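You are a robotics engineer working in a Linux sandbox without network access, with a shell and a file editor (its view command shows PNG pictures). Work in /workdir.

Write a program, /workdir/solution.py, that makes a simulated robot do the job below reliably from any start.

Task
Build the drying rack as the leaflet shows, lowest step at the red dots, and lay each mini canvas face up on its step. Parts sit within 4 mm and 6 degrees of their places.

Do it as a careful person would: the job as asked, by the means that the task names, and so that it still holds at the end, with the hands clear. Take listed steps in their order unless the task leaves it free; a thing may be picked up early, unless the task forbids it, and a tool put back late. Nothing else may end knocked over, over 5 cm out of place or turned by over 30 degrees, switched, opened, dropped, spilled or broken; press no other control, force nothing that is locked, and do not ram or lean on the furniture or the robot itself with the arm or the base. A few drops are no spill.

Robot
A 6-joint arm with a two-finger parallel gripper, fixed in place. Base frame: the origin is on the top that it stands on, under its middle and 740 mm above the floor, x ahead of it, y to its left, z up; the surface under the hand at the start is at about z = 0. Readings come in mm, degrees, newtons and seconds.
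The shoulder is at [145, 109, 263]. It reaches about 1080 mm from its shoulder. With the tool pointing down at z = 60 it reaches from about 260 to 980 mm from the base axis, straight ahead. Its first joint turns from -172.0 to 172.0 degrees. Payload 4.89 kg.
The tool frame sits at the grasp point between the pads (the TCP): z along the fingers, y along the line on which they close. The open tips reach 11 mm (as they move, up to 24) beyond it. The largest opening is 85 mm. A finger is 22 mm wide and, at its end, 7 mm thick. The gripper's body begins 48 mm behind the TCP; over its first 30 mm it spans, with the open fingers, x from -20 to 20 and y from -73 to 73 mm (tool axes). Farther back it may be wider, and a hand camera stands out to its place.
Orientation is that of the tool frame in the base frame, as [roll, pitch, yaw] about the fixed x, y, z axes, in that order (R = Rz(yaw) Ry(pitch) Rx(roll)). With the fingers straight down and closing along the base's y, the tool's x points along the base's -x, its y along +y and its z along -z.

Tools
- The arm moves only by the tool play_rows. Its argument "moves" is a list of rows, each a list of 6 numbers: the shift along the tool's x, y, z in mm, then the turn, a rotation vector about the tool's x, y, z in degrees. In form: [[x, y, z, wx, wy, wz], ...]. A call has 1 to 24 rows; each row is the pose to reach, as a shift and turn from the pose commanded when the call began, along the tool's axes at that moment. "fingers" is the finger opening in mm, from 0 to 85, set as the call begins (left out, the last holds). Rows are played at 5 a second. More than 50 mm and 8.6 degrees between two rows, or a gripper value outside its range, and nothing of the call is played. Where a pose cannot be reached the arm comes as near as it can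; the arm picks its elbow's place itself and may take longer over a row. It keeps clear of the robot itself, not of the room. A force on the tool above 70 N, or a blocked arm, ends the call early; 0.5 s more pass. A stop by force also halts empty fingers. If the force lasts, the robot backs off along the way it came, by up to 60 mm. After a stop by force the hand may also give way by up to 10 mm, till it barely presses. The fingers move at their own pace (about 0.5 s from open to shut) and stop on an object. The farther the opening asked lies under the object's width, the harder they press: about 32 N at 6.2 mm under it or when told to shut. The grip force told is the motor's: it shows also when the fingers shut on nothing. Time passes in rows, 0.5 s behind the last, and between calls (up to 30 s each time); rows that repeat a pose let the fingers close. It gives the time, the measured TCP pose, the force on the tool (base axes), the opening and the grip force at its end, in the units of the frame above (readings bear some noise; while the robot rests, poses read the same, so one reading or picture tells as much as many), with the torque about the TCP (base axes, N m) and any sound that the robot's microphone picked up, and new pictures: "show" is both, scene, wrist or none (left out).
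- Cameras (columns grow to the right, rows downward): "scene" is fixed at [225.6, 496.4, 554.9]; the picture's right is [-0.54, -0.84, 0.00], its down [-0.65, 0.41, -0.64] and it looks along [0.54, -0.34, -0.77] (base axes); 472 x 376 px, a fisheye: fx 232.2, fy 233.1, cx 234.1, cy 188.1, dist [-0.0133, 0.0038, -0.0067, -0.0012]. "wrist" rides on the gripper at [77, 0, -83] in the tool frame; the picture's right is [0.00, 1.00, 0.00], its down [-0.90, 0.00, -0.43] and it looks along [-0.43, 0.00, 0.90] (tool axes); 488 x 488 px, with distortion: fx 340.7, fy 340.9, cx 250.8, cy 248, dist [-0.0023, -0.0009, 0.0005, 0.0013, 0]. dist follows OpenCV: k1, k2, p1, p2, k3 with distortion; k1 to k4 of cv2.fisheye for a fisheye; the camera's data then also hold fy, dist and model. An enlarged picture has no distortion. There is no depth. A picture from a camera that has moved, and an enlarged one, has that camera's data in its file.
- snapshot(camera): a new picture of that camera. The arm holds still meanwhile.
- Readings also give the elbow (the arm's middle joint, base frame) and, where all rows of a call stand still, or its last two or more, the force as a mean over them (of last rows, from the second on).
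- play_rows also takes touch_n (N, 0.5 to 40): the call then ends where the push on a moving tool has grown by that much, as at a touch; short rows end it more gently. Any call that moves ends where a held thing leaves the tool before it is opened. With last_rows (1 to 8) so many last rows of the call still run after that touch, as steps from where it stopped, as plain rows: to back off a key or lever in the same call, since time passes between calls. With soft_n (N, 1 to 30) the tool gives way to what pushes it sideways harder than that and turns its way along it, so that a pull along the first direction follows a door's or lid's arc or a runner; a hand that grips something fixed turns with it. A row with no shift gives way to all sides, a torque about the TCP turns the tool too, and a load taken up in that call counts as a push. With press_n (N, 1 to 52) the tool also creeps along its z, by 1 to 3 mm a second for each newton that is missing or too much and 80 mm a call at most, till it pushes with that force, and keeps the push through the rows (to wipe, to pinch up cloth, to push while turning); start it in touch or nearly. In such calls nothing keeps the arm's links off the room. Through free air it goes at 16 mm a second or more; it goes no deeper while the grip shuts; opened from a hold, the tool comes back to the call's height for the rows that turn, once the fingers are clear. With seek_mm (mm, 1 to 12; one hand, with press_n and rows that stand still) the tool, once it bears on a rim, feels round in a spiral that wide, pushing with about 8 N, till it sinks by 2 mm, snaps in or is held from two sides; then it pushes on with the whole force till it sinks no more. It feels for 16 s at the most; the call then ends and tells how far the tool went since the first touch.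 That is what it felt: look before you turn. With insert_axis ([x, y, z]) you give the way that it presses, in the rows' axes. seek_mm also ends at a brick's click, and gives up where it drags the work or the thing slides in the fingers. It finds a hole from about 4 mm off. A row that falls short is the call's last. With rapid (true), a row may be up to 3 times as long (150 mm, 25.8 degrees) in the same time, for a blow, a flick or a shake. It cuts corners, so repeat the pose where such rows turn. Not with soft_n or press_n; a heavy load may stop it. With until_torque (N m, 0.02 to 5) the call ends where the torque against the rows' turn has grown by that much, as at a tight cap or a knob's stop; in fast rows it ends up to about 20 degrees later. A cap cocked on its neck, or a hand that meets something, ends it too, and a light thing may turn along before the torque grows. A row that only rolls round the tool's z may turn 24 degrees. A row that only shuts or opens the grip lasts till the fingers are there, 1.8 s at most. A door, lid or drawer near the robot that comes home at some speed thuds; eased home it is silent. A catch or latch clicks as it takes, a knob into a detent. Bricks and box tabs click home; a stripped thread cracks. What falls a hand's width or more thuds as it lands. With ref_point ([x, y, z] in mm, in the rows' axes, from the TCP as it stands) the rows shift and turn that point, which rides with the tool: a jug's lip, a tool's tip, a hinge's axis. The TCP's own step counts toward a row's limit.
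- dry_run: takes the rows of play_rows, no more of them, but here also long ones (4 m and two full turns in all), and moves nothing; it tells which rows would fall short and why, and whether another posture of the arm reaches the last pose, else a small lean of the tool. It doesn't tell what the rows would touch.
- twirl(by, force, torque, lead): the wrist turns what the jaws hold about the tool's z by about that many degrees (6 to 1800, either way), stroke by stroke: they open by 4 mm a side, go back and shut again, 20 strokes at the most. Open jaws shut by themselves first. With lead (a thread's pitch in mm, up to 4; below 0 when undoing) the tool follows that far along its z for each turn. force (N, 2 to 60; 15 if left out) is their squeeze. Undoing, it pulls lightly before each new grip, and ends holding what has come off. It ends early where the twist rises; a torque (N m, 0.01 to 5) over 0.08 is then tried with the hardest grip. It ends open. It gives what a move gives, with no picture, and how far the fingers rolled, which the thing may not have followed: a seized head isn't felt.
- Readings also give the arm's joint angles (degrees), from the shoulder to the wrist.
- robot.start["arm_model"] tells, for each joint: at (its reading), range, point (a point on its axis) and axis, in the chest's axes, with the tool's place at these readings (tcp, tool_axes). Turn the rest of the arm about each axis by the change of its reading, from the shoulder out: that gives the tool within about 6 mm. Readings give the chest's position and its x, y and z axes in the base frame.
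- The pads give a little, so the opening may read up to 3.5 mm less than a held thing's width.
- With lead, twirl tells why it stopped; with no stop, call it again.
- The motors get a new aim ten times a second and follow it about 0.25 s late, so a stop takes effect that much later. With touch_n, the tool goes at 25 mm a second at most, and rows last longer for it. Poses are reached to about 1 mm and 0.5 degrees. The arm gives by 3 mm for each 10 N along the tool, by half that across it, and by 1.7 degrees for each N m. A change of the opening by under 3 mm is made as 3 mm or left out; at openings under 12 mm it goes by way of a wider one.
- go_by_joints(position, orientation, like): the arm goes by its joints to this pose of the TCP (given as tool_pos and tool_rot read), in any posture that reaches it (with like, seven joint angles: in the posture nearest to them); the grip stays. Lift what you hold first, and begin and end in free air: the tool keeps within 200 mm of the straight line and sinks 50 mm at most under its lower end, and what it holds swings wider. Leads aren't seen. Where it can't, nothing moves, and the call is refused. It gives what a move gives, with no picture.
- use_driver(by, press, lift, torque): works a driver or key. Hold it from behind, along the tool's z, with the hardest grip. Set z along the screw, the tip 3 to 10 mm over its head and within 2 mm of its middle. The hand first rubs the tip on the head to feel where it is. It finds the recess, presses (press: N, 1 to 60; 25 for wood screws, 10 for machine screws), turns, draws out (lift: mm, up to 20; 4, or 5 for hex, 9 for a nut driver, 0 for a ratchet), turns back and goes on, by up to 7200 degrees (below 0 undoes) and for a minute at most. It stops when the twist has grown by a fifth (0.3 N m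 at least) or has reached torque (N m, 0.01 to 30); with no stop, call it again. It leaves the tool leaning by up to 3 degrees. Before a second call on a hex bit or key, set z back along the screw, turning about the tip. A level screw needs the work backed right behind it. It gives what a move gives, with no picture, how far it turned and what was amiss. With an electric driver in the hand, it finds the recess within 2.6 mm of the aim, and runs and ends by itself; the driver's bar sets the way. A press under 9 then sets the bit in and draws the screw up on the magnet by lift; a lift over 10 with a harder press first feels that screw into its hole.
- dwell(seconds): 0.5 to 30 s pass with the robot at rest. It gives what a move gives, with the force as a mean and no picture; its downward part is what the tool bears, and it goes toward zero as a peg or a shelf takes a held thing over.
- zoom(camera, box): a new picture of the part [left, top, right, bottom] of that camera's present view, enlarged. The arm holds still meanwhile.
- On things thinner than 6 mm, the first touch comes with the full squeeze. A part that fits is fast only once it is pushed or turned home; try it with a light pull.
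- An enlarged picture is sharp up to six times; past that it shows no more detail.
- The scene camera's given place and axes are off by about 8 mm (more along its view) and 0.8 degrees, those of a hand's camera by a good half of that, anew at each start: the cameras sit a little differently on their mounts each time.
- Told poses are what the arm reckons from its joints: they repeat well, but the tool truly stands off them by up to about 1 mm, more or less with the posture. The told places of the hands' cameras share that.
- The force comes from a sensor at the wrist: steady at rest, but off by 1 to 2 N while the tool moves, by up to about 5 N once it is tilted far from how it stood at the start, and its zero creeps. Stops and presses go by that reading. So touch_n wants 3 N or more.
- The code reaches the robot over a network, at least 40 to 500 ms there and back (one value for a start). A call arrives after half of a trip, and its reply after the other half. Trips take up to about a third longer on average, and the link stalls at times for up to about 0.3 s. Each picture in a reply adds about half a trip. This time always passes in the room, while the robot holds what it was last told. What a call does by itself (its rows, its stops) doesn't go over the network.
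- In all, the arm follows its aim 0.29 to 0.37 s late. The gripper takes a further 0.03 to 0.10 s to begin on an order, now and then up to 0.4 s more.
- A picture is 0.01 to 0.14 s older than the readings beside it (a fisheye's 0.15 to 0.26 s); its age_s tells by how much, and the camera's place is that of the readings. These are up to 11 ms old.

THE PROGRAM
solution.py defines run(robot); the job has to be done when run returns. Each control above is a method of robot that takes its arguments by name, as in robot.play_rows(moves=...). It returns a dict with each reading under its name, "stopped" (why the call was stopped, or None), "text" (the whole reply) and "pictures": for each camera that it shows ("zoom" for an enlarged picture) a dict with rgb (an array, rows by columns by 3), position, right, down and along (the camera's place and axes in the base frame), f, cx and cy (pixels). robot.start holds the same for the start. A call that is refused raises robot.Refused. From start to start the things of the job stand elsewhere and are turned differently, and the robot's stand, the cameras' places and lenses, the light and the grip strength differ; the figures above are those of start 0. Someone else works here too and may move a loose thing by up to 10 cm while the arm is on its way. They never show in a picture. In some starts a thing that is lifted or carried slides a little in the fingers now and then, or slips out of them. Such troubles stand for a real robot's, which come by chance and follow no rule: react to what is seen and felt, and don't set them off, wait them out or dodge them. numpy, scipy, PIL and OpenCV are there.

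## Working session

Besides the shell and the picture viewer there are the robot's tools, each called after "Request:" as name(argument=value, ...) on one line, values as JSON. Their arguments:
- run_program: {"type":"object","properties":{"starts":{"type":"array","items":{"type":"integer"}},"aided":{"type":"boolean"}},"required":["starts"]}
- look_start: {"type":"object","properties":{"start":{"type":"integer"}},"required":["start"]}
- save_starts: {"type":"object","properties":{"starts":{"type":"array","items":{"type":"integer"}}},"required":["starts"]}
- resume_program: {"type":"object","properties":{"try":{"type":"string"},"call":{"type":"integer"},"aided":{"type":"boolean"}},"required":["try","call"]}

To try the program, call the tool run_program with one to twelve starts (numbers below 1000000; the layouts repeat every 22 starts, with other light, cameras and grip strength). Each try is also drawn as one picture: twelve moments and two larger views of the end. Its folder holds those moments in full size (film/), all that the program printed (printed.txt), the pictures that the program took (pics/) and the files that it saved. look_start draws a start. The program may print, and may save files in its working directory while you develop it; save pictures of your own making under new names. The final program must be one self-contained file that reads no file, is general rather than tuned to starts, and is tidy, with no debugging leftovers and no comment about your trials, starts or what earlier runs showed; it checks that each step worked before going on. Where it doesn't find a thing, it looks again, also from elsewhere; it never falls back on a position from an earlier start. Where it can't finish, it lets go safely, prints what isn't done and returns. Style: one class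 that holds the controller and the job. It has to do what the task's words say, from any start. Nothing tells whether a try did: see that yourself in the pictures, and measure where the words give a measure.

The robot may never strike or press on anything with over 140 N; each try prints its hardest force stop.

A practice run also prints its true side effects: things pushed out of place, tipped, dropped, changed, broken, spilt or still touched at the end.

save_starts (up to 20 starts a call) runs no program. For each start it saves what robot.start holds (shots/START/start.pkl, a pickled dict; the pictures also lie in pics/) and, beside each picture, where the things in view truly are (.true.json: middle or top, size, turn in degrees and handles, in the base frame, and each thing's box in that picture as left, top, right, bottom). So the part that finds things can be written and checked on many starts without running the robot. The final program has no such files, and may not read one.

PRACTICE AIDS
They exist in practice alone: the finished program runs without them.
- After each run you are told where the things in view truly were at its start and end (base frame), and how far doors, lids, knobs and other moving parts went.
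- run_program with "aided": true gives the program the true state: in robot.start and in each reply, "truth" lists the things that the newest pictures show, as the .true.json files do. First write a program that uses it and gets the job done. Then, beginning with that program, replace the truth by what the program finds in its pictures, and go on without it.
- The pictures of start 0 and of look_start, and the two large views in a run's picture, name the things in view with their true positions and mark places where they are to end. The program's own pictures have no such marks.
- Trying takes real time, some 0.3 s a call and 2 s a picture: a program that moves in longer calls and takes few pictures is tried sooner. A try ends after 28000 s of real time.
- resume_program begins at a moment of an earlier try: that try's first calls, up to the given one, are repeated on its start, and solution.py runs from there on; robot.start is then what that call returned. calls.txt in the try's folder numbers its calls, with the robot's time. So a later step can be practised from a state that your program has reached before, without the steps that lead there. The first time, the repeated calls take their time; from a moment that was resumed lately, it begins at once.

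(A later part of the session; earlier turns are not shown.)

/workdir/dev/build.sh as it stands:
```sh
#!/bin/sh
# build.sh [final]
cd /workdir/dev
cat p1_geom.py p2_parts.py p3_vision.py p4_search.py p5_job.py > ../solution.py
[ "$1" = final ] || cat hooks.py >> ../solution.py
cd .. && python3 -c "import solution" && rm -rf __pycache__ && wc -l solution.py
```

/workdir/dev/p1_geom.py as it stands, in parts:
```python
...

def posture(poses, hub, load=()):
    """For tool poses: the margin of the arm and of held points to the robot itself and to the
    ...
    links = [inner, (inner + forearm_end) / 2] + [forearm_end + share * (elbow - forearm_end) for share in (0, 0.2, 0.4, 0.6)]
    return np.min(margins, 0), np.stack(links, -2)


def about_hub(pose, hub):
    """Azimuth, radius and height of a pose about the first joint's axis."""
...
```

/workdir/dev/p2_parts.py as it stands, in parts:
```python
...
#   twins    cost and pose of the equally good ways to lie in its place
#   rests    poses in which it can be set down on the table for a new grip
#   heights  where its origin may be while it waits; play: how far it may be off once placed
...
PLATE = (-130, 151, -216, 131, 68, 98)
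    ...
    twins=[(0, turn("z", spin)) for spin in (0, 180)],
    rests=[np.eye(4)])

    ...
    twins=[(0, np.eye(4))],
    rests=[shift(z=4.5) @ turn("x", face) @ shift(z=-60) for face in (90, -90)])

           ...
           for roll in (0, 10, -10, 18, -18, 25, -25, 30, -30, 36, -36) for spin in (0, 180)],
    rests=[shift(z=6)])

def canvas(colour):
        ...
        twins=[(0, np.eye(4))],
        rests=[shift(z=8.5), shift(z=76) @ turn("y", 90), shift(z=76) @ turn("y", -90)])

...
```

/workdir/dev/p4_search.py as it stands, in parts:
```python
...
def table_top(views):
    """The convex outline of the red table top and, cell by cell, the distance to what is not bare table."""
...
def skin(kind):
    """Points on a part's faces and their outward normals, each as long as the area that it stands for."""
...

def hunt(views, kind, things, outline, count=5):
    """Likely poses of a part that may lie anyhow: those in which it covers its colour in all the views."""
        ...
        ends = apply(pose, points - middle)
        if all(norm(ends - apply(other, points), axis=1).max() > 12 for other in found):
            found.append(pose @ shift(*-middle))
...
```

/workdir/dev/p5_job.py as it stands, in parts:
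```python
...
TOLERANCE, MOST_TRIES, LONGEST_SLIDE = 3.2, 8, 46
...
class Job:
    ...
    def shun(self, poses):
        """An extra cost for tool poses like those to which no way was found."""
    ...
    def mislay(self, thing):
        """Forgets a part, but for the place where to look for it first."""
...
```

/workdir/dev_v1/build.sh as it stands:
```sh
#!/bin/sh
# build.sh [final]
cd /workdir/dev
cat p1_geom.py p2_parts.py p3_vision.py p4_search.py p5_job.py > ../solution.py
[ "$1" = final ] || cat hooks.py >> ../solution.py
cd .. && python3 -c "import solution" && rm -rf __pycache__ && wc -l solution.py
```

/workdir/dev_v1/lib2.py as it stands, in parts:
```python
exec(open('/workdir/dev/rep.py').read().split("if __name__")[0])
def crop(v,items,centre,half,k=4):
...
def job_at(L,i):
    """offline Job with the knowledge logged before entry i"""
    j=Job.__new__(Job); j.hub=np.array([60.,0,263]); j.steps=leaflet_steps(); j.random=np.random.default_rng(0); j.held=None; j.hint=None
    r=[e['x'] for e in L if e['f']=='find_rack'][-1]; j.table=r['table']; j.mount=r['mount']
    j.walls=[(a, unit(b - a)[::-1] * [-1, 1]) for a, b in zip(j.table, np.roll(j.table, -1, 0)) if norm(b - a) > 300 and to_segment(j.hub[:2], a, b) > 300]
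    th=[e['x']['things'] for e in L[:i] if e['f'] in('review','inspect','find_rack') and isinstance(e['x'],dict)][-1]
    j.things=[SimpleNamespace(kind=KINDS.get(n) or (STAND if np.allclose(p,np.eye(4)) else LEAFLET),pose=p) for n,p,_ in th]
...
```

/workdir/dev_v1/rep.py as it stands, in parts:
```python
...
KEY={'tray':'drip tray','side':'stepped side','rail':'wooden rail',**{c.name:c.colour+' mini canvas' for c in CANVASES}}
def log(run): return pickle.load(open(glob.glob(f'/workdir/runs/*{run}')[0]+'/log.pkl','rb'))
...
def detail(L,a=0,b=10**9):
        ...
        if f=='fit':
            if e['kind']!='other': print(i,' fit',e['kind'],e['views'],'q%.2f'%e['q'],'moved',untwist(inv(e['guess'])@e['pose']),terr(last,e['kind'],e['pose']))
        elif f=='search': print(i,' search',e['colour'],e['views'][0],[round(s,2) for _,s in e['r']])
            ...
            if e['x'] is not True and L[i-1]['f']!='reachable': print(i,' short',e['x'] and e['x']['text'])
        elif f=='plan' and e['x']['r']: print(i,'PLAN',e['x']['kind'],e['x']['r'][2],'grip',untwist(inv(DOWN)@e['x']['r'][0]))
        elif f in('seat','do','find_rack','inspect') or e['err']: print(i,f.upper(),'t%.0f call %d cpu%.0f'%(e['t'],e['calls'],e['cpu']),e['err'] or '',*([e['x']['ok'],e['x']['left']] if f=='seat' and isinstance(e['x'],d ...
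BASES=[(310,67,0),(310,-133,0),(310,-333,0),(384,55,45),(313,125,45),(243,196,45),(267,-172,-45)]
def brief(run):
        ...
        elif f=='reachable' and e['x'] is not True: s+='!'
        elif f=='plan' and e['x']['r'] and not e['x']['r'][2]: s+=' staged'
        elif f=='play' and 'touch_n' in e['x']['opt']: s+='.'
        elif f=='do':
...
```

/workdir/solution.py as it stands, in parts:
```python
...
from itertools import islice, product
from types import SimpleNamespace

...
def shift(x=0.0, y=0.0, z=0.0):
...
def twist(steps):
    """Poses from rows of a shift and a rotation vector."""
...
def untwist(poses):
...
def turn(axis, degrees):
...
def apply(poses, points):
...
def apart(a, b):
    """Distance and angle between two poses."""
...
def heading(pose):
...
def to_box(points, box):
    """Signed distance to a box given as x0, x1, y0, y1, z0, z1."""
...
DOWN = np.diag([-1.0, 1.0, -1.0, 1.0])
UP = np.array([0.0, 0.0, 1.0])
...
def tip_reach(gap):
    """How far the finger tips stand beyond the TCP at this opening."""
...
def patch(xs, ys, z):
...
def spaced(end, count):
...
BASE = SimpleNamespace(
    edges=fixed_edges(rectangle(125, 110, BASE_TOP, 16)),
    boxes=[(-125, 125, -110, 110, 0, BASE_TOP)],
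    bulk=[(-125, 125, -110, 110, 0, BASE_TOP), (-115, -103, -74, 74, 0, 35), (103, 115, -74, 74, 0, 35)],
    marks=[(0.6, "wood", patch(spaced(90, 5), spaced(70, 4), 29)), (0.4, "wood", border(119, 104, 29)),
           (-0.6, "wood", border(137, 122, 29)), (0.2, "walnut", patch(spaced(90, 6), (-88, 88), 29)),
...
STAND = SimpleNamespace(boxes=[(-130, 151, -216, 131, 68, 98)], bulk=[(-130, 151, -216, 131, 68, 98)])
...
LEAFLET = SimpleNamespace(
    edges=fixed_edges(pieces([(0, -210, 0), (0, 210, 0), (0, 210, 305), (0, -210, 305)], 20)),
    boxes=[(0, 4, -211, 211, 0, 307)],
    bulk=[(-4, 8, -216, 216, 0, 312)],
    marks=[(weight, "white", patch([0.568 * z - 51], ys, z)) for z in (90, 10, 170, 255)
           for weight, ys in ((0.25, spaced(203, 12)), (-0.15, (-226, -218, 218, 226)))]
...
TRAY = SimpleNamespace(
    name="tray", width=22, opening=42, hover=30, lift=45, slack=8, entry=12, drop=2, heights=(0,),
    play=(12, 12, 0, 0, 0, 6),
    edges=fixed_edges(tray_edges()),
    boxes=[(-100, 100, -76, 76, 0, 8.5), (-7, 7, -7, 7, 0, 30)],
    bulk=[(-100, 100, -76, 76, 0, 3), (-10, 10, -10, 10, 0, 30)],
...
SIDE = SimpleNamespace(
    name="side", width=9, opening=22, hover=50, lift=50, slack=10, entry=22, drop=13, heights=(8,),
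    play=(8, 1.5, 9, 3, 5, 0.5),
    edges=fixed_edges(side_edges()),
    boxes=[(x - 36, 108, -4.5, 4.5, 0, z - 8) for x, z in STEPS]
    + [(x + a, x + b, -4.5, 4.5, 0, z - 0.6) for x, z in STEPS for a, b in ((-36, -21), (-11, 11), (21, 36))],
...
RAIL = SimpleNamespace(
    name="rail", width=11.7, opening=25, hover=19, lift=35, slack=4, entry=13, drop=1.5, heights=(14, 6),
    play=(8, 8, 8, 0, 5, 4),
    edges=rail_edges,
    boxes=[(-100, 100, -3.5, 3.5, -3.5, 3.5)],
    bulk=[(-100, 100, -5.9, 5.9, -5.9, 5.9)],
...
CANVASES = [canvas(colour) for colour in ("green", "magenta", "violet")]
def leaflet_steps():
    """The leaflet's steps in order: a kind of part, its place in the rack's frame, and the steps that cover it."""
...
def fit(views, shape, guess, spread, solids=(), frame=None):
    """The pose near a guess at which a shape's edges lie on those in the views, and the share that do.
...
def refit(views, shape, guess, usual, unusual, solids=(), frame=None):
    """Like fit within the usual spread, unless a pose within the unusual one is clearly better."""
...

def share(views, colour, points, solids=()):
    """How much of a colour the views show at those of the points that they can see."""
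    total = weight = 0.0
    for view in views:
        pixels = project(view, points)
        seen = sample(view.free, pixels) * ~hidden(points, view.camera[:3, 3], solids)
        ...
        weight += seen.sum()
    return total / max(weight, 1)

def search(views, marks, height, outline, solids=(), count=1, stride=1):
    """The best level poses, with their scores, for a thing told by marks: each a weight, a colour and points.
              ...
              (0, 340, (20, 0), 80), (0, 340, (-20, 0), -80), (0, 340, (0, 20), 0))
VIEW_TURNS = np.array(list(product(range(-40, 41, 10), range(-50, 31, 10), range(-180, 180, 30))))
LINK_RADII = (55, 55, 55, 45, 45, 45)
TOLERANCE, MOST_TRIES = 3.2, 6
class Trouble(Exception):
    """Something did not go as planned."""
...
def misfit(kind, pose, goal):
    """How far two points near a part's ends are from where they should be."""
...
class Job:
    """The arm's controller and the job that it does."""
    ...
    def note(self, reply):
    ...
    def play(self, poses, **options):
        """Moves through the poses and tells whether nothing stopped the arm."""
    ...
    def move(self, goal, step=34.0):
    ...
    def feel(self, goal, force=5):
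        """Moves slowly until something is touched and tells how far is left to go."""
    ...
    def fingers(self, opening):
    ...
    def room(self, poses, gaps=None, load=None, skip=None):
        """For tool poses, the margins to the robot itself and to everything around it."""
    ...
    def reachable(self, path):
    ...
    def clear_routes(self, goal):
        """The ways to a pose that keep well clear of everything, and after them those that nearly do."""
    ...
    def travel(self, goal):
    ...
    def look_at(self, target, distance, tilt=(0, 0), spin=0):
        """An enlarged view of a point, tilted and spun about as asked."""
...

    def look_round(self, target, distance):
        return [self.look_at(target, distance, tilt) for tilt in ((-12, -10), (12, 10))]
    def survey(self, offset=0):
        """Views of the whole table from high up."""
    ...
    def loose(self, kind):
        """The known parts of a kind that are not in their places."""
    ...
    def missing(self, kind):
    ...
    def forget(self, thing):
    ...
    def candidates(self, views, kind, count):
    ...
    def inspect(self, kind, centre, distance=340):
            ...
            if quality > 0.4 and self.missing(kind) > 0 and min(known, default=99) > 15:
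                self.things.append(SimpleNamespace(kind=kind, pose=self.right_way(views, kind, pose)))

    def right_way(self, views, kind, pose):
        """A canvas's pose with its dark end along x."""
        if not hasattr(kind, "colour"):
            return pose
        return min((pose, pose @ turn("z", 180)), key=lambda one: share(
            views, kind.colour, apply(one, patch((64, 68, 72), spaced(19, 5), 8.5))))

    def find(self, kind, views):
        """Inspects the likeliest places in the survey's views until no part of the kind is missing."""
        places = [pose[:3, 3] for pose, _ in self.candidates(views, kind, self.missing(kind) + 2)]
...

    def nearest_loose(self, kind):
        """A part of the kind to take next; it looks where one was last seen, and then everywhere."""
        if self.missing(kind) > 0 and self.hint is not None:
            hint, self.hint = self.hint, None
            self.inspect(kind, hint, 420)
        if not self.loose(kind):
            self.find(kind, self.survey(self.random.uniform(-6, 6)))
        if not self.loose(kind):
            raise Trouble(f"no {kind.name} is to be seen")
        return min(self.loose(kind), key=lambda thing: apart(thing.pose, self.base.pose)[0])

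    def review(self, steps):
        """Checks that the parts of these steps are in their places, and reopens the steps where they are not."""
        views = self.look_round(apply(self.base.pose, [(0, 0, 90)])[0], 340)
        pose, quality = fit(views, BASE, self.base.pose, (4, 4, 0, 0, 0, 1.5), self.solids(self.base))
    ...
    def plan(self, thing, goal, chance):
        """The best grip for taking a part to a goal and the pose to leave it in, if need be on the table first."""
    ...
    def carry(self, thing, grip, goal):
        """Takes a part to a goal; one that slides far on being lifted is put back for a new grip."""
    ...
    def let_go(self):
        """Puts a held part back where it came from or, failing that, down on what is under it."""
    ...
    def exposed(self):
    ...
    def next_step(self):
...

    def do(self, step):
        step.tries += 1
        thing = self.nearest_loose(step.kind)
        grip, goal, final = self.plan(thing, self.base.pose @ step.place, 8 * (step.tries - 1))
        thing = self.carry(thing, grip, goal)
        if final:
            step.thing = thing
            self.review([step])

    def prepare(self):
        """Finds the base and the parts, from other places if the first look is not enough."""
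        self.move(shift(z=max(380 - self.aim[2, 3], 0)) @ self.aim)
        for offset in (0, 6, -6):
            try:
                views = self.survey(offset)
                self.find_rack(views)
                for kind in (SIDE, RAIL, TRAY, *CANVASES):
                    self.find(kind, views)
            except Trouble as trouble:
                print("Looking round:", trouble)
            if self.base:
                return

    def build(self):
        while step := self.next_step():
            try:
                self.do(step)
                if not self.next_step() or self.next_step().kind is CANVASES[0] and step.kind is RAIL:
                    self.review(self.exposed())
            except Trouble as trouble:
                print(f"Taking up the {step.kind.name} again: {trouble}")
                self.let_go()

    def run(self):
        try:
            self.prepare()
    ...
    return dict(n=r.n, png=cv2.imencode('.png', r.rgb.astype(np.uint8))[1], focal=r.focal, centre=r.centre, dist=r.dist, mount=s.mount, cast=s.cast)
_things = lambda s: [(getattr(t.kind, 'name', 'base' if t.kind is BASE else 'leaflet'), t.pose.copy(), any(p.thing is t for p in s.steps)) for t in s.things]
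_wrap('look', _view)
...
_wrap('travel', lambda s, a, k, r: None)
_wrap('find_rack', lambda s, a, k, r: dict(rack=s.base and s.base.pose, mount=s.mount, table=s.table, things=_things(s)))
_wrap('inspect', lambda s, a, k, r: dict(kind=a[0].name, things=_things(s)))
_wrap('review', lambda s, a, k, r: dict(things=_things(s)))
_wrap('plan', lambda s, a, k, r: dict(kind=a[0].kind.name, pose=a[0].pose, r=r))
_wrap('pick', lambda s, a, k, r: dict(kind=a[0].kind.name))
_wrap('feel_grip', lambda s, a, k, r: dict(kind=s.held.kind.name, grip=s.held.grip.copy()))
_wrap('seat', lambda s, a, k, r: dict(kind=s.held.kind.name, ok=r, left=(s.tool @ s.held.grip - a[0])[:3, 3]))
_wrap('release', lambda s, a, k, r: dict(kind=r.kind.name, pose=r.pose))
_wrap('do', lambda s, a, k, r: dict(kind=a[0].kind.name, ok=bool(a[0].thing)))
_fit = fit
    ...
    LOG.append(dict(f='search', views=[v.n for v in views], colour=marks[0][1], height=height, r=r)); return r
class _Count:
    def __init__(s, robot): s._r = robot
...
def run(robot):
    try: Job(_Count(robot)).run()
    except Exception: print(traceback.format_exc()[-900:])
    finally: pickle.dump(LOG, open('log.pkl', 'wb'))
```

View /tmp/m.png

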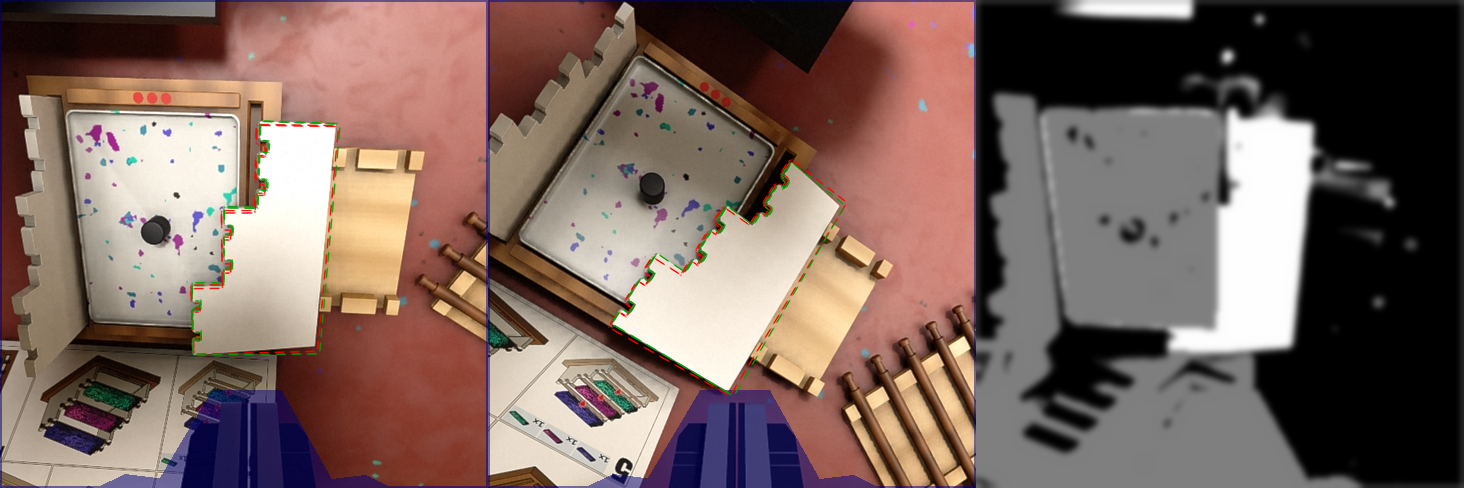

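```bash
cd /workdir && cat > dev/ed.py <<'E'
import re
class F:
    def __init__(s,n): s.p='/workdir/dev/'+n+'.py'; s.s=open(s.p).read()
    def __enter__(s): return s
    def __exit__(s,t,*a):
        if t is None: open(s.p,'w').write(s.s)
    def rep(s,a,b):
        assert s.s.count(a)==1,(s.s.count(a),a); s.s=s.s.replace(a,b)
    def func(s,name,new):
        a=s.s.index(f'    def {name}('); m=re.search(r'\n\n(    def |    # ---|\ndef )',s.s[a:])
        s.s=s.s[:a]+new.strip('\n')+s.s[a+m.start():]
    def top(s,name,new):
        a=s.s.index(f'\ndef {name}(')+1; m=re.search(r'\n\n\n',s.s[a:]+'\n\n')
        s.s=s.s[:a]+new.strip('\n')+s.s[a+m.start():]
E
python3 - <<'E'
import sys; sys.path.insert(0,'dev'); from ed import F
with F('p4_search') as f:
    f.s+='''

def free_fit(views, kind, guess, solids):
    """Like fit, for a part that may lie at any slant; it is begun afresh several times."""
    random, middle = np.random.default_rng(0), shift(*skin(kind)[0].mean(0))
    best = guess, 0.0
    for size in (0, 4, 4, 3, 3, 2):
        frame = best[0] @ middle @ twist(random.normal(0, size, 6))
        best = max(best, fit(views, kind, frame @ inv(middle), (6, 6, 6, 5, 5, 5), solids, frame), key=itemgetter(1))
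    return best
'''
with F('p1_geom') as f:
    f.rep('from types import','from operator import itemgetter\nfrom types import')
with F('p5_job') as f:
    f.rep('VIEW_TURNS =','TWO_SIDES, ALL_SIDES = ((-12, -10), (12, 10)), ((-30, -10), (0, -40), (30, -10), (0, 30))\nVIEW_TURNS =')
    f.func('look_round','''
    def look_round(self, target, distance, tilts=TWO_SIDES):
        return [self.look_at(target, distance, tilt) for tilt in tilts]
''')
    f.func('inspect','''
    def level_fits(self, views, kind, centre, reach):
        """Poses and qualities of the parts of a kind that may stand near a point as they usually do."""
        return [fit(views, kind, guess, (12, 8, 0, 0, 0, 4), self.solids())
                for guess, score in self.candidates(views, kind, self.missing(kind) + 2)
                if score > 0.45 and norm(guess[:2, 3] - centre[:2]) < reach]

    def adopt(self, views, kind, fits):
        """Notes as many of the good fits as parts of the kind are missing."""
        for pose, quality in sorted(fits, key=itemgetter(1), reverse=True):
            known = [apart(thing.pose, pose)[0] for thing in self.things if thing.kind is kind]
            if quality > 0.4 and self.missing(kind) > 0 and min(known, default=99) > 15:
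                self.things.append(SimpleNamespace(kind=kind, pose=self.right_way(views, kind, pose)))

    def inspect(self, kind, centre):
        views = self.look_round([*centre[:2], kind.boxes[0][5] + kind.heights[0]], 340)
        self.adopt(views, kind, self.level_fits(views, kind, centre, 130))

    def recover(self, kind, far_views):
        """Finds a missing part, however it lies, from views that show it from afar."""
        for rough in hunt(far_views, kind, self.things, self.table, 2, 100):
            centre = apply(rough, skin(kind)[0]).mean(0)
            views = self.look_round(centre, 350, ALL_SIDES)
            fits = [free_fit(views, kind, guess, self.solids()) for guess in hunt(views, kind, self.things, self.table, 4, 12)]
            fits += [(pose, quality + 0.06) for pose, quality in self.level_fits(views, kind, centre, 130)]
            count = self.missing(kind)
            self.adopt(views, kind, sorted(fits, key=itemgetter(1))[-1:])
            if self.missing(kind) < count:
                return
''')
    f.func('right_way','''
    def right_way(self, views, kind, pose):
        """Of the poses in which a part has the same outline, the one that its colours speak for."""
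        def likeness(one):
            solids = [(one, box) for box in kind.boxes] + self.solids()
            return sum(weight * share(views, colour, apply(one, points), solids, 0.3) for weight, colour, points in kind.tells)

        return max(((likeness(pose @ flip) - cost, pose @ flip) for cost, flip in kind.flips), key=itemgetter(0))[1]
''')
    f.func('nearest_loose','''
    def nearest_loose(self, kind):
        """A part of the kind to take next; a missing one is sought where it was last seen, and then everywhere."""
        hint, self.hint = self.hint, None
        if self.missing(kind) > 0 and hint is not None:
            self.recover(kind, self.look_round([*hint[:2], 40], 450))
        if not self.loose(kind):
            views = self.survey(self.random.uniform(-6, 6))
            self.recover(kind, views)
            self.find(kind, views)
        if not self.loose(kind):
            raise Trouble(f"no {kind.name} is to be seen")
        return min(self.loose(kind), key=lambda thing: apart(thing.pose, self.base.pose)[0])
''')
    f.func('review','''
    def check_base(self, views):
        """Follows the base if it has been moved."""
        base, solids = self.base, self.solids(self.base)
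        pose, quality = fit(views, BASE, base.pose, (4, 4, 0, 0, 0, 1.5), solids)
        if quality < 0.4:
            pose, quality = max((fit(views, BASE, base.pose @ shift(x, y), (30, 30, 0, 0, 0, 15), solids)
                                 for x, y in product((0, -60, 60), repeat=2)), key=itemgetter(1))
        if quality > 0.45 and misfit(TRAY, pose, base.pose) > 1.2:
            base.pose = pose

    def review(self, steps):
        """Checks that the parts of these steps are in their places, and reopens the steps where they are not."""
        views = self.look_round(apply(self.base.pose, [(0, 0, 90)])[0], 340)
        self.check_base(views)
        for step in steps:
            thing, goal = step.thing, self.base.pose @ step.place
            self.forget(thing)
            usual = np.minimum(thing.kind.play, (2, 2, 0.7, 0.5, 0.4, 1))
            pose, quality = refit(views, thing.kind, goal, usual, thing.kind.play, self.solids())
            if quality > 0.33:
                thing.pose = self.right_way(views, thing.kind, pose)
                self.things.append(thing)
            else:
                self.hint = goal[:3, 3]
            if quality <= 0.33 or misfit(thing.kind, thing.pose, goal) > TOLERANCE:
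                step.thing = None
''')
    f.func('do','''
    def do(self, step):
        thing = self.nearest_loose(step.kind)
        grip, goal, final = self.plan(thing, self.base.pose @ step.place, 8 * step.tries)
        thing = self.carry(thing, grip, goal)
        if final:
            step.thing = thing
            self.review([step])
        else:
            self.mislay(thing)

    def slide_needed(self):
        """How far the base has to slide back for the rack to be clear of the robot's own stand."""
        corners = np.vstack([apply(step.place, step.kind.edges(500 * UP).reshape(-1, 3)) for step in self.steps])
        for distance in range(LONGEST_SLIDE):
            if to_box(apply(self.base.pose @ shift(distance), corners), PLATE[:4] + (0, 300)).min() > 2:
                return distance
        return LONGEST_SLIDE

    def slide_base(self, distance):
        """Pushes the base straight back with shut fingers at the inside of its rear rim."""
        tools = np.array([self.base.pose @ shift(88, 0, 31.5) @ turn("z", spin) @ DOWN @ shift(z=-tip_reach(0))
                          for spin in (90, -90)])
        tool = tools[np.argmax(np.minimum(self.room(shift(z=40) @ tools), 60).sum(0) - self.shun(tools))]
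        back = self.base.pose[:3, 0]
        self.fingers(0)
        self.travel(shift(z=40) @ tool)
        self.move(shift(z=12) @ tool, 8)
        if self.feel(tool) < 1.5:
            self.feel(shift(*back * (distance + 10)) @ tool, 30)
            self.base.pose = self.base.pose @ shift(max(back @ (self.tool - tool)[:3, 3] - 10, 0))
            self.move(shift(*back * -6) @ self.aim, 3)
        self.move(shift(z=50) @ self.aim, 10)
        self.review([])
''')
    f.func('build','''
    def make_room(self):
        start = self.base.pose
        for _ in range(3):
            distance = self.slide_needed()
            if distance:
                with suppress(Trouble):
                    self.slide_base(min(distance + 2, max(LONGEST_SLIDE - apart(start, self.base.pose)[0], 0)))

    def build(self):
        while step := self.next_step():
            effort = 1
            try:
                self.do(step)
                if not self.next_step() or self.next_step().kind is CANVASES[0] and step.kind is RAIL:
                    self.review(self.exposed())
            except Trouble as trouble:
                print(f"Taking up the {step.kind.name} again: {trouble}")
                effort = 0.4 if isinstance(trouble, NoWay) else 1
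                self.let_go()
            step.tries += effort
''')
    f.rep('''            if self.base:
                self.build()''','''            if self.base:
                self.make_room()
                self.build()''')
with F('p4_search') as f:
    f.rep('def hunt(views, kind, things, outline, count=5):','def hunt(views, kind, things, outline, count, distinct):')
    f.rep('.max() > 12 for other in found)','.max() > distinct for other in found)')
    f.rep('''        if all(norm(ends - apply(other, points), axis=1).max() > distinct for other in found):''','''        if all(min(norm(ends - apply(other @ flip, points), axis=1).max() for _, flip in kind.flips) > distinct
               for other in found):''')
    f.rep('def share(views, colour, points, solids=()):','def share(views, colour, points, solids=(), unseen=0.0):')
    f.rep('''    total = weight = 0.0
    for view in views:
        pixels''','''    total, weight = unseen, 1.0
    for view in views:
        pixels''')
    f.rep('return total / max(weight, 1)','return total / weight')
with F('p2_parts') as f:
    f.rep('''    rests=[np.eye(4)])''','''    rests=[np.eye(4)], flips=[(0, turn("z", spin)) for spin in (0, 180)], tells=[])''')
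    f.rep('''for face in (90, -90)])''','''for face in (90, -90)],
    flips=[(0, np.eye(4))], tells=[])''')
    f.rep('''    rests=[shift(z=6)])''','''    rests=[shift(z=6)], flips=[(0, turn("z", spin)) for spin in (0, 180)], tells=[])''')
    f.rep('''shift(z=76) @ turn("y", -90)])''','''shift(z=76) @ turn("y", -90)],
        flips=[(0, np.eye(4)), (0.1, turn("z", 180)), (0.1, turn("x", 180)), (0.1, turn("y", 180))],
        tells=[(1, colour, patch(spaced(45, 7), spaced(12, 3), 8.6)), (-1, colour, patch(spaced(45, 7), spaced(12, 3), -8.6))]
        + [(-end, colour, patch(end * np.array([64, 68, 72]), spaced(19, 5), 8.6)) for end in (-1, 1)])''')
    f.rep('''#   rests    poses''','''#   flips    cost and pose of the ways to lie with the same outline; tells: the marks that tell them apart
#   rests    poses''')
with F('hooks') as f:
    f.rep("_wrap('review'","_wrap('recover', lambda s, a, k, r: dict(kind=a[0].name, things=_things(s)))\n_wrap('slide_base', lambda s, a, k, r: dict(d=a[0], rack=s.base.pose))\n_wrap('review'")
    f.rep("table=s.table,","table=s.table, bare=s.bare.astype(np.uint8),")
    f.rep("_things = lambda s: [(getattr(t.kind, 'name', 'base' if t.kind is BASE else 'leaflet')","_things = lambda s: [(getattr(t.kind, 'name', 'base' if t.kind is BASE else 'stand' if t.kind is STAND else 'leaflet')")
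    f.rep("ok=bool(a[0].thing))","ok=bool(a[0].thing), things=_things(s), hint=s.hint)")
    f.rep("r=r))\n_wrap('pick'","r=r and (r[0][1], r[1], r[2], r[0][2])))\n_wrap('pick'")
    f.rep('''    try: Job(_Count(robot)).run()
''','''    try:
        if STATE: _resume(_Count(robot))
        else: Job(_Count(robot)).run()
''')
    f.rep('class _Count:','''_hunt = hunt
def hunt(views, kind, *a):
    r = _hunt(views, kind, *a); LOG.append(dict(f='hunt', kind=kind.name, views=[v.n for v in views], r=r)); return r
STATE = None; DROPS = []; SCRIPT = None
_travel = Job.travel
def _dropping(self, goal):
    """DROPS: [kind word, nth carry to skip, share of the way, offset] -> opens the fingers there"""
    d = next((d for d in DROPS if self.held and d[0] in self.held.kind.name), None)
    if not d: return _travel(self, goal)
    DROPS.remove(d)
    if d[1] is None: return _travel(self, goal)
    path = next(p for p in self.clear_routes(goal) if self.reachable(p))
    self.play(path[:max(1, int(round(d[1] * len(path))))])
    if len(d) > 2:
        c = shift(*(self.tool @ self.held.grip)[:3, 3]); self.move(c @ twist(d[2]) @ inv(c) @ self.aim)
    self.robot.play_rows(moves=[[0] * 6] * 3, fingers=min(85, self.held.width + 25)); self.fingers(0)
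Job.travel = _dropping
def _resume(robot):
    import base64, zlib
    st = pickle.loads(zlib.decompress(base64.b64decode(STATE))); CALLS[0] = st['calls']
    j = Job.__new__(Job); j.robot, j.readings = robot, dict(st['readings']); j.note(robot.start); j.aim = j.tool
    j.hub = np.array([60., 0, 263]); j.steps = leaflet_steps(); j.random = np.random.default_rng(0); j.held = None; j.shunned = []
    for k in ('mount', 'cast', 'table', 'walls', 'hint'): setattr(j, k, st[k])
    j.bare = st['bare'].astype(np.float32)
    kinds = dict({k.name: k for k in (TRAY, SIDE, RAIL, *CANVASES)}, base=BASE, leaflet=LEAFLET, stand=STAND)
    j.things = [SimpleNamespace(kind=kinds[n], pose=p) for n, p, _ in st['things']]
    j.base = [t for t in j.things if t.kind is BASE][0]
    for t, (n, p, placed) in zip(j.things, st['things']):
        if placed: min((s for s in j.steps if s.kind is t.kind), key=lambda s: apart(j.base.pose @ s.place, p)[0]).thing = t
    LOG.append(dict(f='find_rack', t=0, cpu=0, calls=0, err=None, tool=j.tool, gap=j.gap, truth=[], x=dict(rack=j.base.pose, mount=j.mount, table=j.table, bare=st['bare'], things=_things(j))))
    if SCRIPT: SCRIPT(j)
    else:
        j.prepare = lambda: None; j.run()
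class _Count:''')
with F('lib2') as f:
    f.rep("in('review','inspect','find_rack') and isinstance(e['x'],dict)]","in('review','inspect','find_rack','do','recover') and isinstance(e['x'],dict) and 'things' in e['x']]")
    f.rep("j.hint=None","j.hint=None; j.shunned=[]")
    f.rep("j.mount=r['mount']","j.mount=r['mount']\n    j.bare=(r['bare'] if 'bare' in r else table_top([view(L,n) for n in range(6)])[1]).astype(np.float32)")
with F('rep') as f:
    f.rep("elif f in('seat','do','find_rack','inspect') or","elif f=='hunt': print(i,' hunt',e['views'],[apply(p,[(0,0,64*(e['kind']=='side'))])[0] for p in e['r']])\n        elif f=='recover': print(i,'RECOVER cpu%.0f'%e['cpu'],e['err'] or '',[(apply(p,[(0,0,64*(n=='side'))])[0],'tilt %.0f yaw %.0f'%(np.degrees(np.arccos(p[2,2])),heading(p))) for n,p,pl in e['x']['things'] if n==e['x']['kind'] and not pl],'truth',[t[1:4] for t in e['truth'] if t[0]==KEY[e['x']['kind']]][:2])\n        elif f in('seat','do','find_rack','inspect','slide_base') or")
    f.rep("            if e['kind']!='other': print","            if e['kind']!='other' and tuple(e['spread'])!=(6,6,6,5,5,5): print")
    f.rep("'grip',untwist(inv(DOWN)@e['x']['r'][0]))","'grip',untwist(inv(DOWN)@e['x']['r'][0]),'to',untwist(e['x']['r'][1]),'cpu%.0f'%e['cpu'])")
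    f.rep("        elif f=='plan' and e['x']['r'] and not e['x']['r'][2]: s+=' staged'","        elif f=='plan' and e['x']['r'] and not e['x']['r'][2]: s+=' staged'\n        elif f=='recover': s+=' rec'")
E
cat > dev/mk.py <<'E'
"""mk.py RUN|- IDX 'extra code' : builds solution.py with hooks; with RUN, embeds the state after log entry IDX and prints the call"""
import subprocess,base64,zlib
exec(open('/workdir/dev/lib2.py').read())
subprocess.run('/workdir/dev/build.sh',check=True); out=open('/workdir/solution.py','a')
if sys.argv[1]!='-':
    L=log(sys.argv[1]); i=int(sys.argv[2]); j=job_at(L,i+1); e=L[i]
    name=lambda k:getattr(k,'name','base' if k is BASE else 'stand' if k is STAND else 'leaflet')
    st=dict(calls=e['calls'],mount=j.mount,cast=j.cast,table=j.table,walls=j.walls,bare=j.bare.astype(np.uint8),hint=e['x'].get('hint'),readings=dict(stopped=None,tool_pos=list(e['tool'][:3,3]),tool_rot=list(Rotation.from_matrix(e['tool'][:3,:3]).as_euler('xyz',True)),finger_gap=e['gap'],ft_force=[0,0,0],time=e['t']),
        things=[(name(t.kind),t.pose,any(s.thing is t for s in j.steps)) for t in j.things])
    out.write('STATE = %r\n'%base64.b64encode(zlib.compress(pickle.dumps(st)))); print('resume at call',e['calls'],e['f'],e['x'].get('kind'))
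if len(sys.argv)>3: out.write(sys.argv[3]+'\n')
E
python3 dev/mk.py 018_start12 252 '
def SCRIPT(j):
    j.forget([t for t in j.loose(SIDE)][0]); j.hint=np.array([321,157,60.]); j.steps[2].thing=None
    j.do(j.steps[2])
'
```

```text
1453 solution.py
resume at call 140 do side
```

Request:
resume_program(try="018_start12", call=140, aided=true)

```text
start 12: the program ran to its end; ended at 310 s after 46 calls; force stops 0; side effects: none; picture: runs/019_start12/film.png
truly, at the start (base frame, mm): drip tray middle [314.0, -171.0, 15.0], turned -88.0 degrees; stepped side middle [316.0, 272.0, 72.0], turned -93.0 degrees; stepped side middle [313.0, 227.0, 72.0], turned -93.0 degrees; wooden rail middle [248.0, 499.0, 14.0], turned -120.0 degrees; wooden rail middle [279.0, 481.0, 14.0], turned -120.0 degrees; wooden rail middle [310.0, 463.0, 14.0], turned -120.0 degrees; wooden rail middle [342.0, 446.0, 14.0], turned -120.0 degrees; wooden rail middle [373.0, 428.0, 14.0], turned -120.0 degrees; wooden rail middle [404.0, 410.0, 14.0], turned -120.0 degrees; green mini canvas middle [353.0, -368.0, 9.0], turned -93.0 degrees; magenta mini canvas middle [530.0, -374.0, 9.0], turned 42.0 degrees; leaflet middle [551.0, -25.0, 133.0], turned -90.0 degrees; oak base middle [310.0, 67.0, 18.0], turned -90.0 degrees
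truly, at the end (base frame, mm): drip tray middle [311.0, 67.0, 44.0], turned -90.0 degrees; stepped side middle [310.0, 155.0, 77.0], turned -90.0 degrees; stepped side middle [310.0, -21.0, 77.0], turned -90.0 degrees; wooden rail middle [248.0, 499.0, 14.0], turned -120.0 degrees; wooden rail middle [279.0, 481.0, 14.0], turned -120.0 degrees; wooden rail middle [310.0, 463.0, 14.0], turned -120.0 degrees; wooden rail middle [342.0, 446.0, 14.0], turned -120.0 degrees; wooden rail middle [373.0, 428.0, 14.0], turned -120.0 degrees; wooden rail middle [404.0, 410.0, 14.0], turned -120.0 degrees; green mini canvas middle [353.0, -368.0, 9.0], turned -93.0 degrees; magenta mini canvas middle [530.0, -374.0, 9.0], turned 42.0 degrees; violet mini canvas middle [205.0, -350.0, 9.0], turned -153.0 degrees; leaflet middle [551.0, -25.0, 133.0], turned -90.0 degrees; oak base middle [310.0, 67.0, 18.0], turned -90.0 degrees; side stand middle [313.0, 266.0, 13.0], turned -90.0 degrees
```

```bash
cd /workdir && python3 dev/rep.py 019_start12 | cut -c1-230; python3 dev/mk.py - 0
```

```text
0 FIND_RACK t0 call 0 cpu0 
9  hunt [0, 1] [array([327. , 161.8,  41.2])]
26  hunt [2, 3, 4, 5] [array([324.3, 166.9,  41. ])]
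33  search bright 2 [0.42, 0.34, 0.33]
34 RECOVER cpu12  [(array([323.5, 162.4,  37.6]), 'tilt 73 yaw -0')] truth [([323.0, 162.0, 38.0], -90.0, 74), ([310.0, -21.0, 77.0], -90.0, 0)]
35 PLAN side True grip [ -72.    15.2 -119.5   39.   -39.    83.7] to [310.4 155.   12.7   0.   -0.   -0.1] cpu0
36  play {'fingers': 85} left [ 0.1 -0.1  0. ] gap 85.0 [2.6, -0.4, -2.0]  
42  fit side [6] q0.66 moved [ 0.3  0.  -0.1  0.   0.   0. ] [1.3 61.9 3.4 p-0.1 y-0.4]
44  play {'touch_n': 5} left [-0.4 -0.4  0.1] gap 85.0 [-2.5, -0.1, 2.1]  
45  play {'fingers': 65} left [-0.5 -0.3 -0. ] gap 72.0 [-2.1, -0.1, 1.7]  
49  fit side [7] q0.58 moved [ 0.1  0.2 -1.   0.3  0.   0.1] [2.7 61.8 3.4 p-0.1 y-1.5]
50  fit side [7] q0.61 moved [ 0.   0.5 -1.   0.7  0.1  0.1] [2.7 61.8 3.7 p-0.1 y-1.5]
56  fit side [8] q0.54 moved [-0.  -0.3 -0.3 -0.1  0.   0. ] [0.5 -0.3 -0.4 p-0.2 y0.2]
57  fit side [8] q0.56 moved [-0.3  0.2  0.1  0.4  0.1  0. ] [0.3 0.1 -0.0 p-0.1 y0.2]
60  play {'touch_n': 5} left [-0.1  0.1  3.5] gap 72.0 [2.7, -0.9, -1.1] stopped in row 18: the force on the tool 
61 SEAT t294 call 176 cpu0  True [-0.2 -0.7 -0.4]
62  play {'fingers': 85} left [0. 0. 0.] gap 85.0 [3.3, -0.8, -1.4]  
74  fit side [9, 10] q0.63 moved [-0.2 -0.2 -0.4 -0.  -0.1  0.1] [0.2 -0.2 -0.7 p-0.1 y0.0]
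75  fit side [9, 10] q0.64 moved [-0.2 -0.2 -0.8 -0.1 -0.1  0.1] [0.2 -0.2 -1.1 p-0.1 y-0.0]
77 DO t310 call 186 cpu15 
1453 solution.py
```

Request:
run_program(starts=[17], aided=true)

```text
start 17: the program ran to its end; ended at 1673 s after 836 calls; force stops 0; side effects: none; picture: runs/020_start17/film.png
truly, at the start (base frame, mm): drip tray middle [92.0, -297.0, 15.0], turned -137.0 degrees; stepped side middle [434.0, -50.0, 72.0], turned -133.0 degrees; stepped side middle [404.0, -83.0, 72.0], turned -133.0 degrees; wooden rail middle [400.0, 195.0, 14.0], turned -110.0 degrees; wooden rail middle [434.0, 183.0, 14.0], turned -110.0 degrees; wooden rail middle [468.0, 170.0, 14.0], turned -110.0 degrees; wooden rail middle [501.0, 158.0, 14.0], turned -110.0 degrees; wooden rail middle [535.0, 145.0, 14.0], turned -110.0 degrees; wooden rail middle [569.0, 133.0, 14.0], turned -110.0 degrees; green mini canvas middle [35.0, -494.0, 9.0], turned -99.0 degrees; magenta mini canvas middle [140.0, -601.0, 9.0], turned -126.0 degrees; violet mini canvas middle [-167.0, -351.0, 9.0], turned 17.0 degrees; side stand middle [419.0, -67.0, 13.0], turned -133.0 degrees; leaflet middle [395.0, -413.0, 133.0], turned -136.0 degrees; oak base middle [267.0, -172.0, 18.0], turned -135.0 degrees; rail cradle middle [484.0, 164.0, 7.0], turned -20.0 degrees
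truly, at the end (base frame, mm): drip tray middle [293.0, -198.0, 44.0], turned -135.0 degrees; stepped side middle [357.0, -138.0, 77.0], turned -135.0 degrees; stepped side middle [233.0, -262.0, 77.0], turned -135.0 degrees; wooden rail middle [284.0, -189.0, 107.0], turned 45.0 degrees; wooden rail middle [233.0, -138.0, 77.0], turned 45.0 degrees; wooden rail middle [255.0, -160.0, 77.0], turned 45.0 degrees; wooden rail middle [306.0, -211.0, 107.0], turned 45.0 degrees; wooden rail middle [334.0, -239.0, 137.0], turned 45.0 degrees; wooden rail middle [357.0, -262.0, 137.0], turned 45.0 degrees; green mini canvas middle [35.0, -494.0, 9.0], turned -99.0 degrees; magenta mini canvas middle [295.0, -200.0, 121.0], turned -135.0 degrees; violet mini canvas middle [-167.0, -351.0, 9.0], turned 17.0 degrees; leaflet middle [395.0, -413.0, 133.0], turned -136.0 degrees; oak base middle [294.0, -200.0, 18.0], turned -135.0 degrees
Looking round: the place cannot be looked at
Taking up the green canvas again: there is no clear way
Taking up the green canvas again: there is no clear way
Taking up the green canvas again: there is no clear way
Putting back: there is no clear way
Taking up the green canvas again: there is no clear way
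Taking up the green canvas again: there is no clear way
Taking up the green canvas again: there is no clear way
Taking up the green canvas again: there is no clear way
Taking up the green canvas again: there is no clear way
Taking up the green canvas again: there is no clear way
Putting back: there is no clear way
Taking up the green canvas again: there is no clear way
Taking up the green canvas again: there is no clear way
Taking up the green canvas again: there is no clear way
Taking up the green canvas again: there is no clear way
Taking up the green canvas again: there is no clear way
Taking up the green canvas again: there is no clear way
Taking up the green canvas again: there is no clear way
Taking up the green canvas again: there is no clear way
Taking up the green canvas again: there is no clear way
Putting back: there is no clear way
Taking up the green canvas again: there is no clear way
Taking up the green canvas again: there is no clear way
Taking up the violet canvas again: the place cannot be looked at
Taking up the violet canvas again: the violet canvas cannot be gripped
Taking up the violet canvas again: the place cannot be looked at
Taking up the violet canvas again: the violet canvas cannot be gripped
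Taking up the violet canvas again: the violet canvas cannot be gripped
Taking up the violet canvas again: the violet canvas cannot be gripped
Taking up the violet canvas again: the violet canvas cannot be gripped
Taking up the violet canvas again: the violet canvas cannot be gripped
Taking up the violet canvas again: the violet canvas cannot be gripped
Taking up the violet canvas again: the violet canvas cannot be gripped
Not in place: green canvas, violet canvas
```

```bash
cd /workdir && python3 dev/rep.py b 020 | cut -c1-900; python3 dev/rep.py 020_start17 | grep -E "short|PLAN (green|viol)|SLIDE" | cut -c1-330 | awk 'NR<=24'
```

```text
020_start17 t1672 rack(267, -172, -45) [-0.6  0.  -0.6 -0. ] | tray!28........ z0.8 | side.. z12.0 | side. (hand q0.33/0.40 [0.1 0.3 -2.6 p0.2 y-0.1]). z-2.0 | rail.. z0.7 | rail.. z-0.0 | rail.. z0.2 | rail.. z-0.9 | rail.. z-0.2 | rail.. z-0.2 | gree. (hand q0.56/0.65 [1.6 -0.5 -1.9 p-1.5 y0.2]) <<661 ere is no clear way')>> | gree. <<677 ere is no clear way')>> | gree. <<696 ere is no clear way')>> | gree. <<706 ere is no clear way')>> | gree <<711 ere is no clear way')>> | gree <<716 ere is no clear way')>> | gree <<721 ere is no clear way')>> | gree <<726 ere is no clear way')>> | gree. <<745 ere is no clear way')>> | gree. <<755 ere is no clear way')>> | gree <<760 ere is no clear way')>> | gree <<765 ere is no clear way')>> | gree <<770 ere is no clear way')>> | gree <<775 ere is no clear way')>> | gree <<780 ere is no clear way')>> | gree <<785 ere is no clear way')>> | gree <<79
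140  short would fall short: row 11, 12, 13, 14, 15, 16, 17, 18, 19, 20, 21, 22, 23, 24 (row 11: the arm would meet the robot's body; short by 11.0 mm and 5.0 degrees; another posture of the arm reaches the last pose)
149  short would fall short: row 12, 13, 14, 15, 16, 17, 18, 19, 20, 21, 22, 23, 24 (row 12: the arm would meet the robot's body; short by 4.0 mm and 2.0 degrees; no clear posture reaches the last pose from here; it does with the tool turned by [26.0, -15.0, 5.0] degrees
157  short would fall short: row 12, 13, 14, 15, 16, 17, 18, 19, 20, 21, 22, 23, 24 (row 12: the arm would meet the robot's body; short by 17.0 mm and 7.0 degrees; another posture of the arm reaches the last pose)
193 SLIDE_BASE t211 call 125 cpu1 
213 SLIDE_BASE t245 call 142 cpu1 
233 SLIDE_BASE t278 call 159 cpu1 
643 PLAN green canvas True grip [   7.6    0.   -16.6   51.1    0.  -172.6] to [ 243.7 -148.8   90.8    0.    -0.1   45. ] cpu0
673 PLAN green canvas True grip [ 21.1   0.  -16.7   0.  -26.    0. ] to [ 243.7 -148.8   90.8    0.    -0.1   45. ] cpu0
678 PLAN green canvas True grip [  64.8    0.   -16.4   31.3    0.  -177.3] to [ 243.7 -148.8   90.8    0.    -0.1   45. ] cpu0
702 PLAN green canvas True grip [ 64.8   0.  -16.4   0.  -20.    0. ] to [ 243.7 -148.8   90.8    0.    -0.1   45. ] cpu0
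707 PLAN green canvas True grip [  -7.4    0.   -16.6   51.1    0.  -172.6] to [ 243.7 -148.8   90.8    0.    -0.1   45. ] cpu0
712 PLAN green canvas True grip [ 64.8   0.  -16.4   0.  -20.    0. ] to [ 243.7 -148.8   90.8    0.    -0.1   45. ] cpu0
717 PLAN green canvas True grip [  64.8    0.   -16.4   31.3    0.  -177.3] to [ 243.7 -148.8   90.8    0.    -0.1   45. ] cpu0
722 PLAN green canvas True grip [ 21.1   0.  -16.7   0.  -26.    0. ] to [ 243.7 -148.8   90.8    0.    -0.1   45. ] cpu0
727 PLAN green canvas True grip [  -6.1    0.   -16.2   61.6    0.  -169.1] to [ 243.7 -148.8   90.8    0.    -0.1   45. ] cpu0
751 PLAN green canvas True grip [ 21.1   0.  -16.2   0.   40.    0. ] to [ 243.7 -148.8   90.8    0.    -0.1   45. ] cpu0
756 PLAN green canvas True grip [ 21.1   0.  -16.2   0.   40.    0. ] to [ 243.7 -148.8   90.8    0.    -0.1   45. ] cpu0
761 PLAN green canvas True grip [ 21.1   0.  -16.2   0.   40.    0. ] to [ 243.7 -148.8   90.8    0.    -0.1   45. ] cpu0
766 PLAN green canvas True grip [  6.1   0.  -16.7   0.  -26.    0. ] to [ 243.7 -148.8   90.8    0.    -0.1   45. ] cpu0
771 PLAN green canvas True grip [ 21.1   0.  -16.2   0.   40.    0. ] to [ 243.7 -148.8   90.8    0.    -0.1   45. ] cpu0
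776 PLAN green canvas True grip [ -22.4    0.   -16.6   51.1    0.  -172.6] to [ 243.7 -148.8   90.8    0.    -0.1   45. ] cpu0
781 PLAN green canvas True grip [  6.1   0.  -16.7   0.  -26.    0. ] to [ 243.7 -148.8   90.8    0.    -0.1   45. ] cpu0
786 PLAN green canvas True grip [ 21.1   0.  -16.2   0.   40.    0. ] to [ 243.7 -148.8   90.8    0.    -0.1   45. ] cpu0
791 PLAN green canvas True grip [  -6.1    0.   -16.2   61.6    0.  -169.1] to [ 243.7 -148.8   90.8    0.    -0.1   45. ] cpu0
```

```bash
cd /workdir && cat > /tmp/a.py <<'E'
exec(open('/workdir/dev/lib2.py').read())
L=log('020_start17')
for i,e in enumerate(L):
    if e['f']=='slide_base': print(i,e['x']['d'],e['x']['rack'][:3,3],heading(e['x']['rack']))
    if e['f']=='fit' and 150<i<240 and e['kind']=='other': print('  fit',e['guess'][:3,3],e['pose'][:3,3],e['q'])
src=open('/workdir/dev/p1_geom.py').read()
exec(src[src.index('def posture'):src.index('def about_hub')].replace('def posture','def parts').replace('return np.min(margins, 0), np.stack(links, -2)','return np.array(margins),roll,np.degrees(pan)'))
for i in (643,673,702,707):
    j=job_at(L,i); P=L[i]['x']; g,goal=P['r'][:2]
    load=apply(inv(g),CANVASES[0].edges(UP).mean(1)[::2])
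    for T in (P['pose']@g,shift(z=35)@goal@g):
        m,r,p=parts(T[None],j.hub,load); print(i,m[:,0].round(),r,p,j.room(T[None])[1])
E
python3 /tmp/a.py; python3 dev/rep.py 020_start17 643 662 | cut -c1-200
```

```text
  fit [ 294.6 -199.7   -0.6] [ 294.9 -199.2   -0.6] 0.6521851008773725
193 42 [ 294.6 -199.7   -0.6] -45.04115583483451
  fit [ 294.6 -199.7   -0.6] [ 294.5 -199.4   -0.6] 0.6808905652264119
213 3 [ 294.6 -199.7   -0.6] -45.04115583483451
  fit [ 294.7 -199.7   -0.6] [ 294.7 -199.4   -0.6] 0.6417172638562175
233 3 [ 294.7 -199.7   -0.6] -45.04115583483451
643 [250. 270. 479. 675. 364. 133.  39.  52. 323. 378. 336. 251.] [-6.3] [-106.4] [-9.3]
643 [ 36. 616. 108. 585. 273. 210. 258.  32.  17.  17.  76.  50.] [28.7] [-101.9] [31.]
673 [246. 286. 469.   7. 369. 133.  32.  45. 327. 382. 337. 285.] [173.4] [-106.6] [1.9]
673 [ 31. 621. 103. 108. 291. 212. 279.  41.  27.  27.  76.  51.] [-147.9] [-100.1] [15.7]
702 [247. 286. 475.   9. 376. 133.  31.  44. 323. 383. 337. 318.] [172.8] [-106.4] [5.8]
702 [ 37. 614. 111. 102. 319. 208. 272.  32.  48.  48.  84.  34.] [-149.5] [-103.] [15.7]
707 [243. 299. 453. 673. 364. 132.  28.  41. 317. 357. 337. 229.] [-6.7] [-106.7] [1.9]
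707 [ 30. 622. 101. 577. 266. 213. 267.  40.  15.  15.  75.  54.] [30.8] [-99.7] [15.7]
643 PLAN green canvas True grip [   7.6    0.   -16.6   51.1    0.  -172.6] to [ 243.7 -148.8   90.8    0.    -0.1   45. ] cpu0
644  play {'fingers': 60.8} left [ 0.1  0.2 -0.1] gap 60.8 [-1.0, 0.1, -0.6]  
650  fit green canvas [76] q0.68 moved [-0.4 -0.3  0.   0.   0.   0.1] [0.1 -0.5 -0.5 p0.0 y0.1]
652  play {'touch_n': 5} left [-0.2 -0.3  0.1] gap 60.8 [-1.1, 0.2, -0.2]  
653  play {'fingers': 43.8} left [-0.1 -0.5  0.2] gap 50.7 [-0.2, 0.8, 0.6]  
657  fit green canvas [77] q0.56 moved [ 0.1  0.1 -0.6  0.   0.1 -0. ] [0.1 -0.4 0.1 p-0.3 y0.1]
658  fit green canvas [77] q0.65 moved [ 1.6 -0.1 -2.6 -0.  -1.1  0.1] [1.6 -0.5 -1.9 p-1.5 y0.2]
660 TRAVEL t822 call 410 cpu7 NoWay('there is no clear way')
661 DO t822 call 410 cpu14 NoWay('there is no clear way')
```

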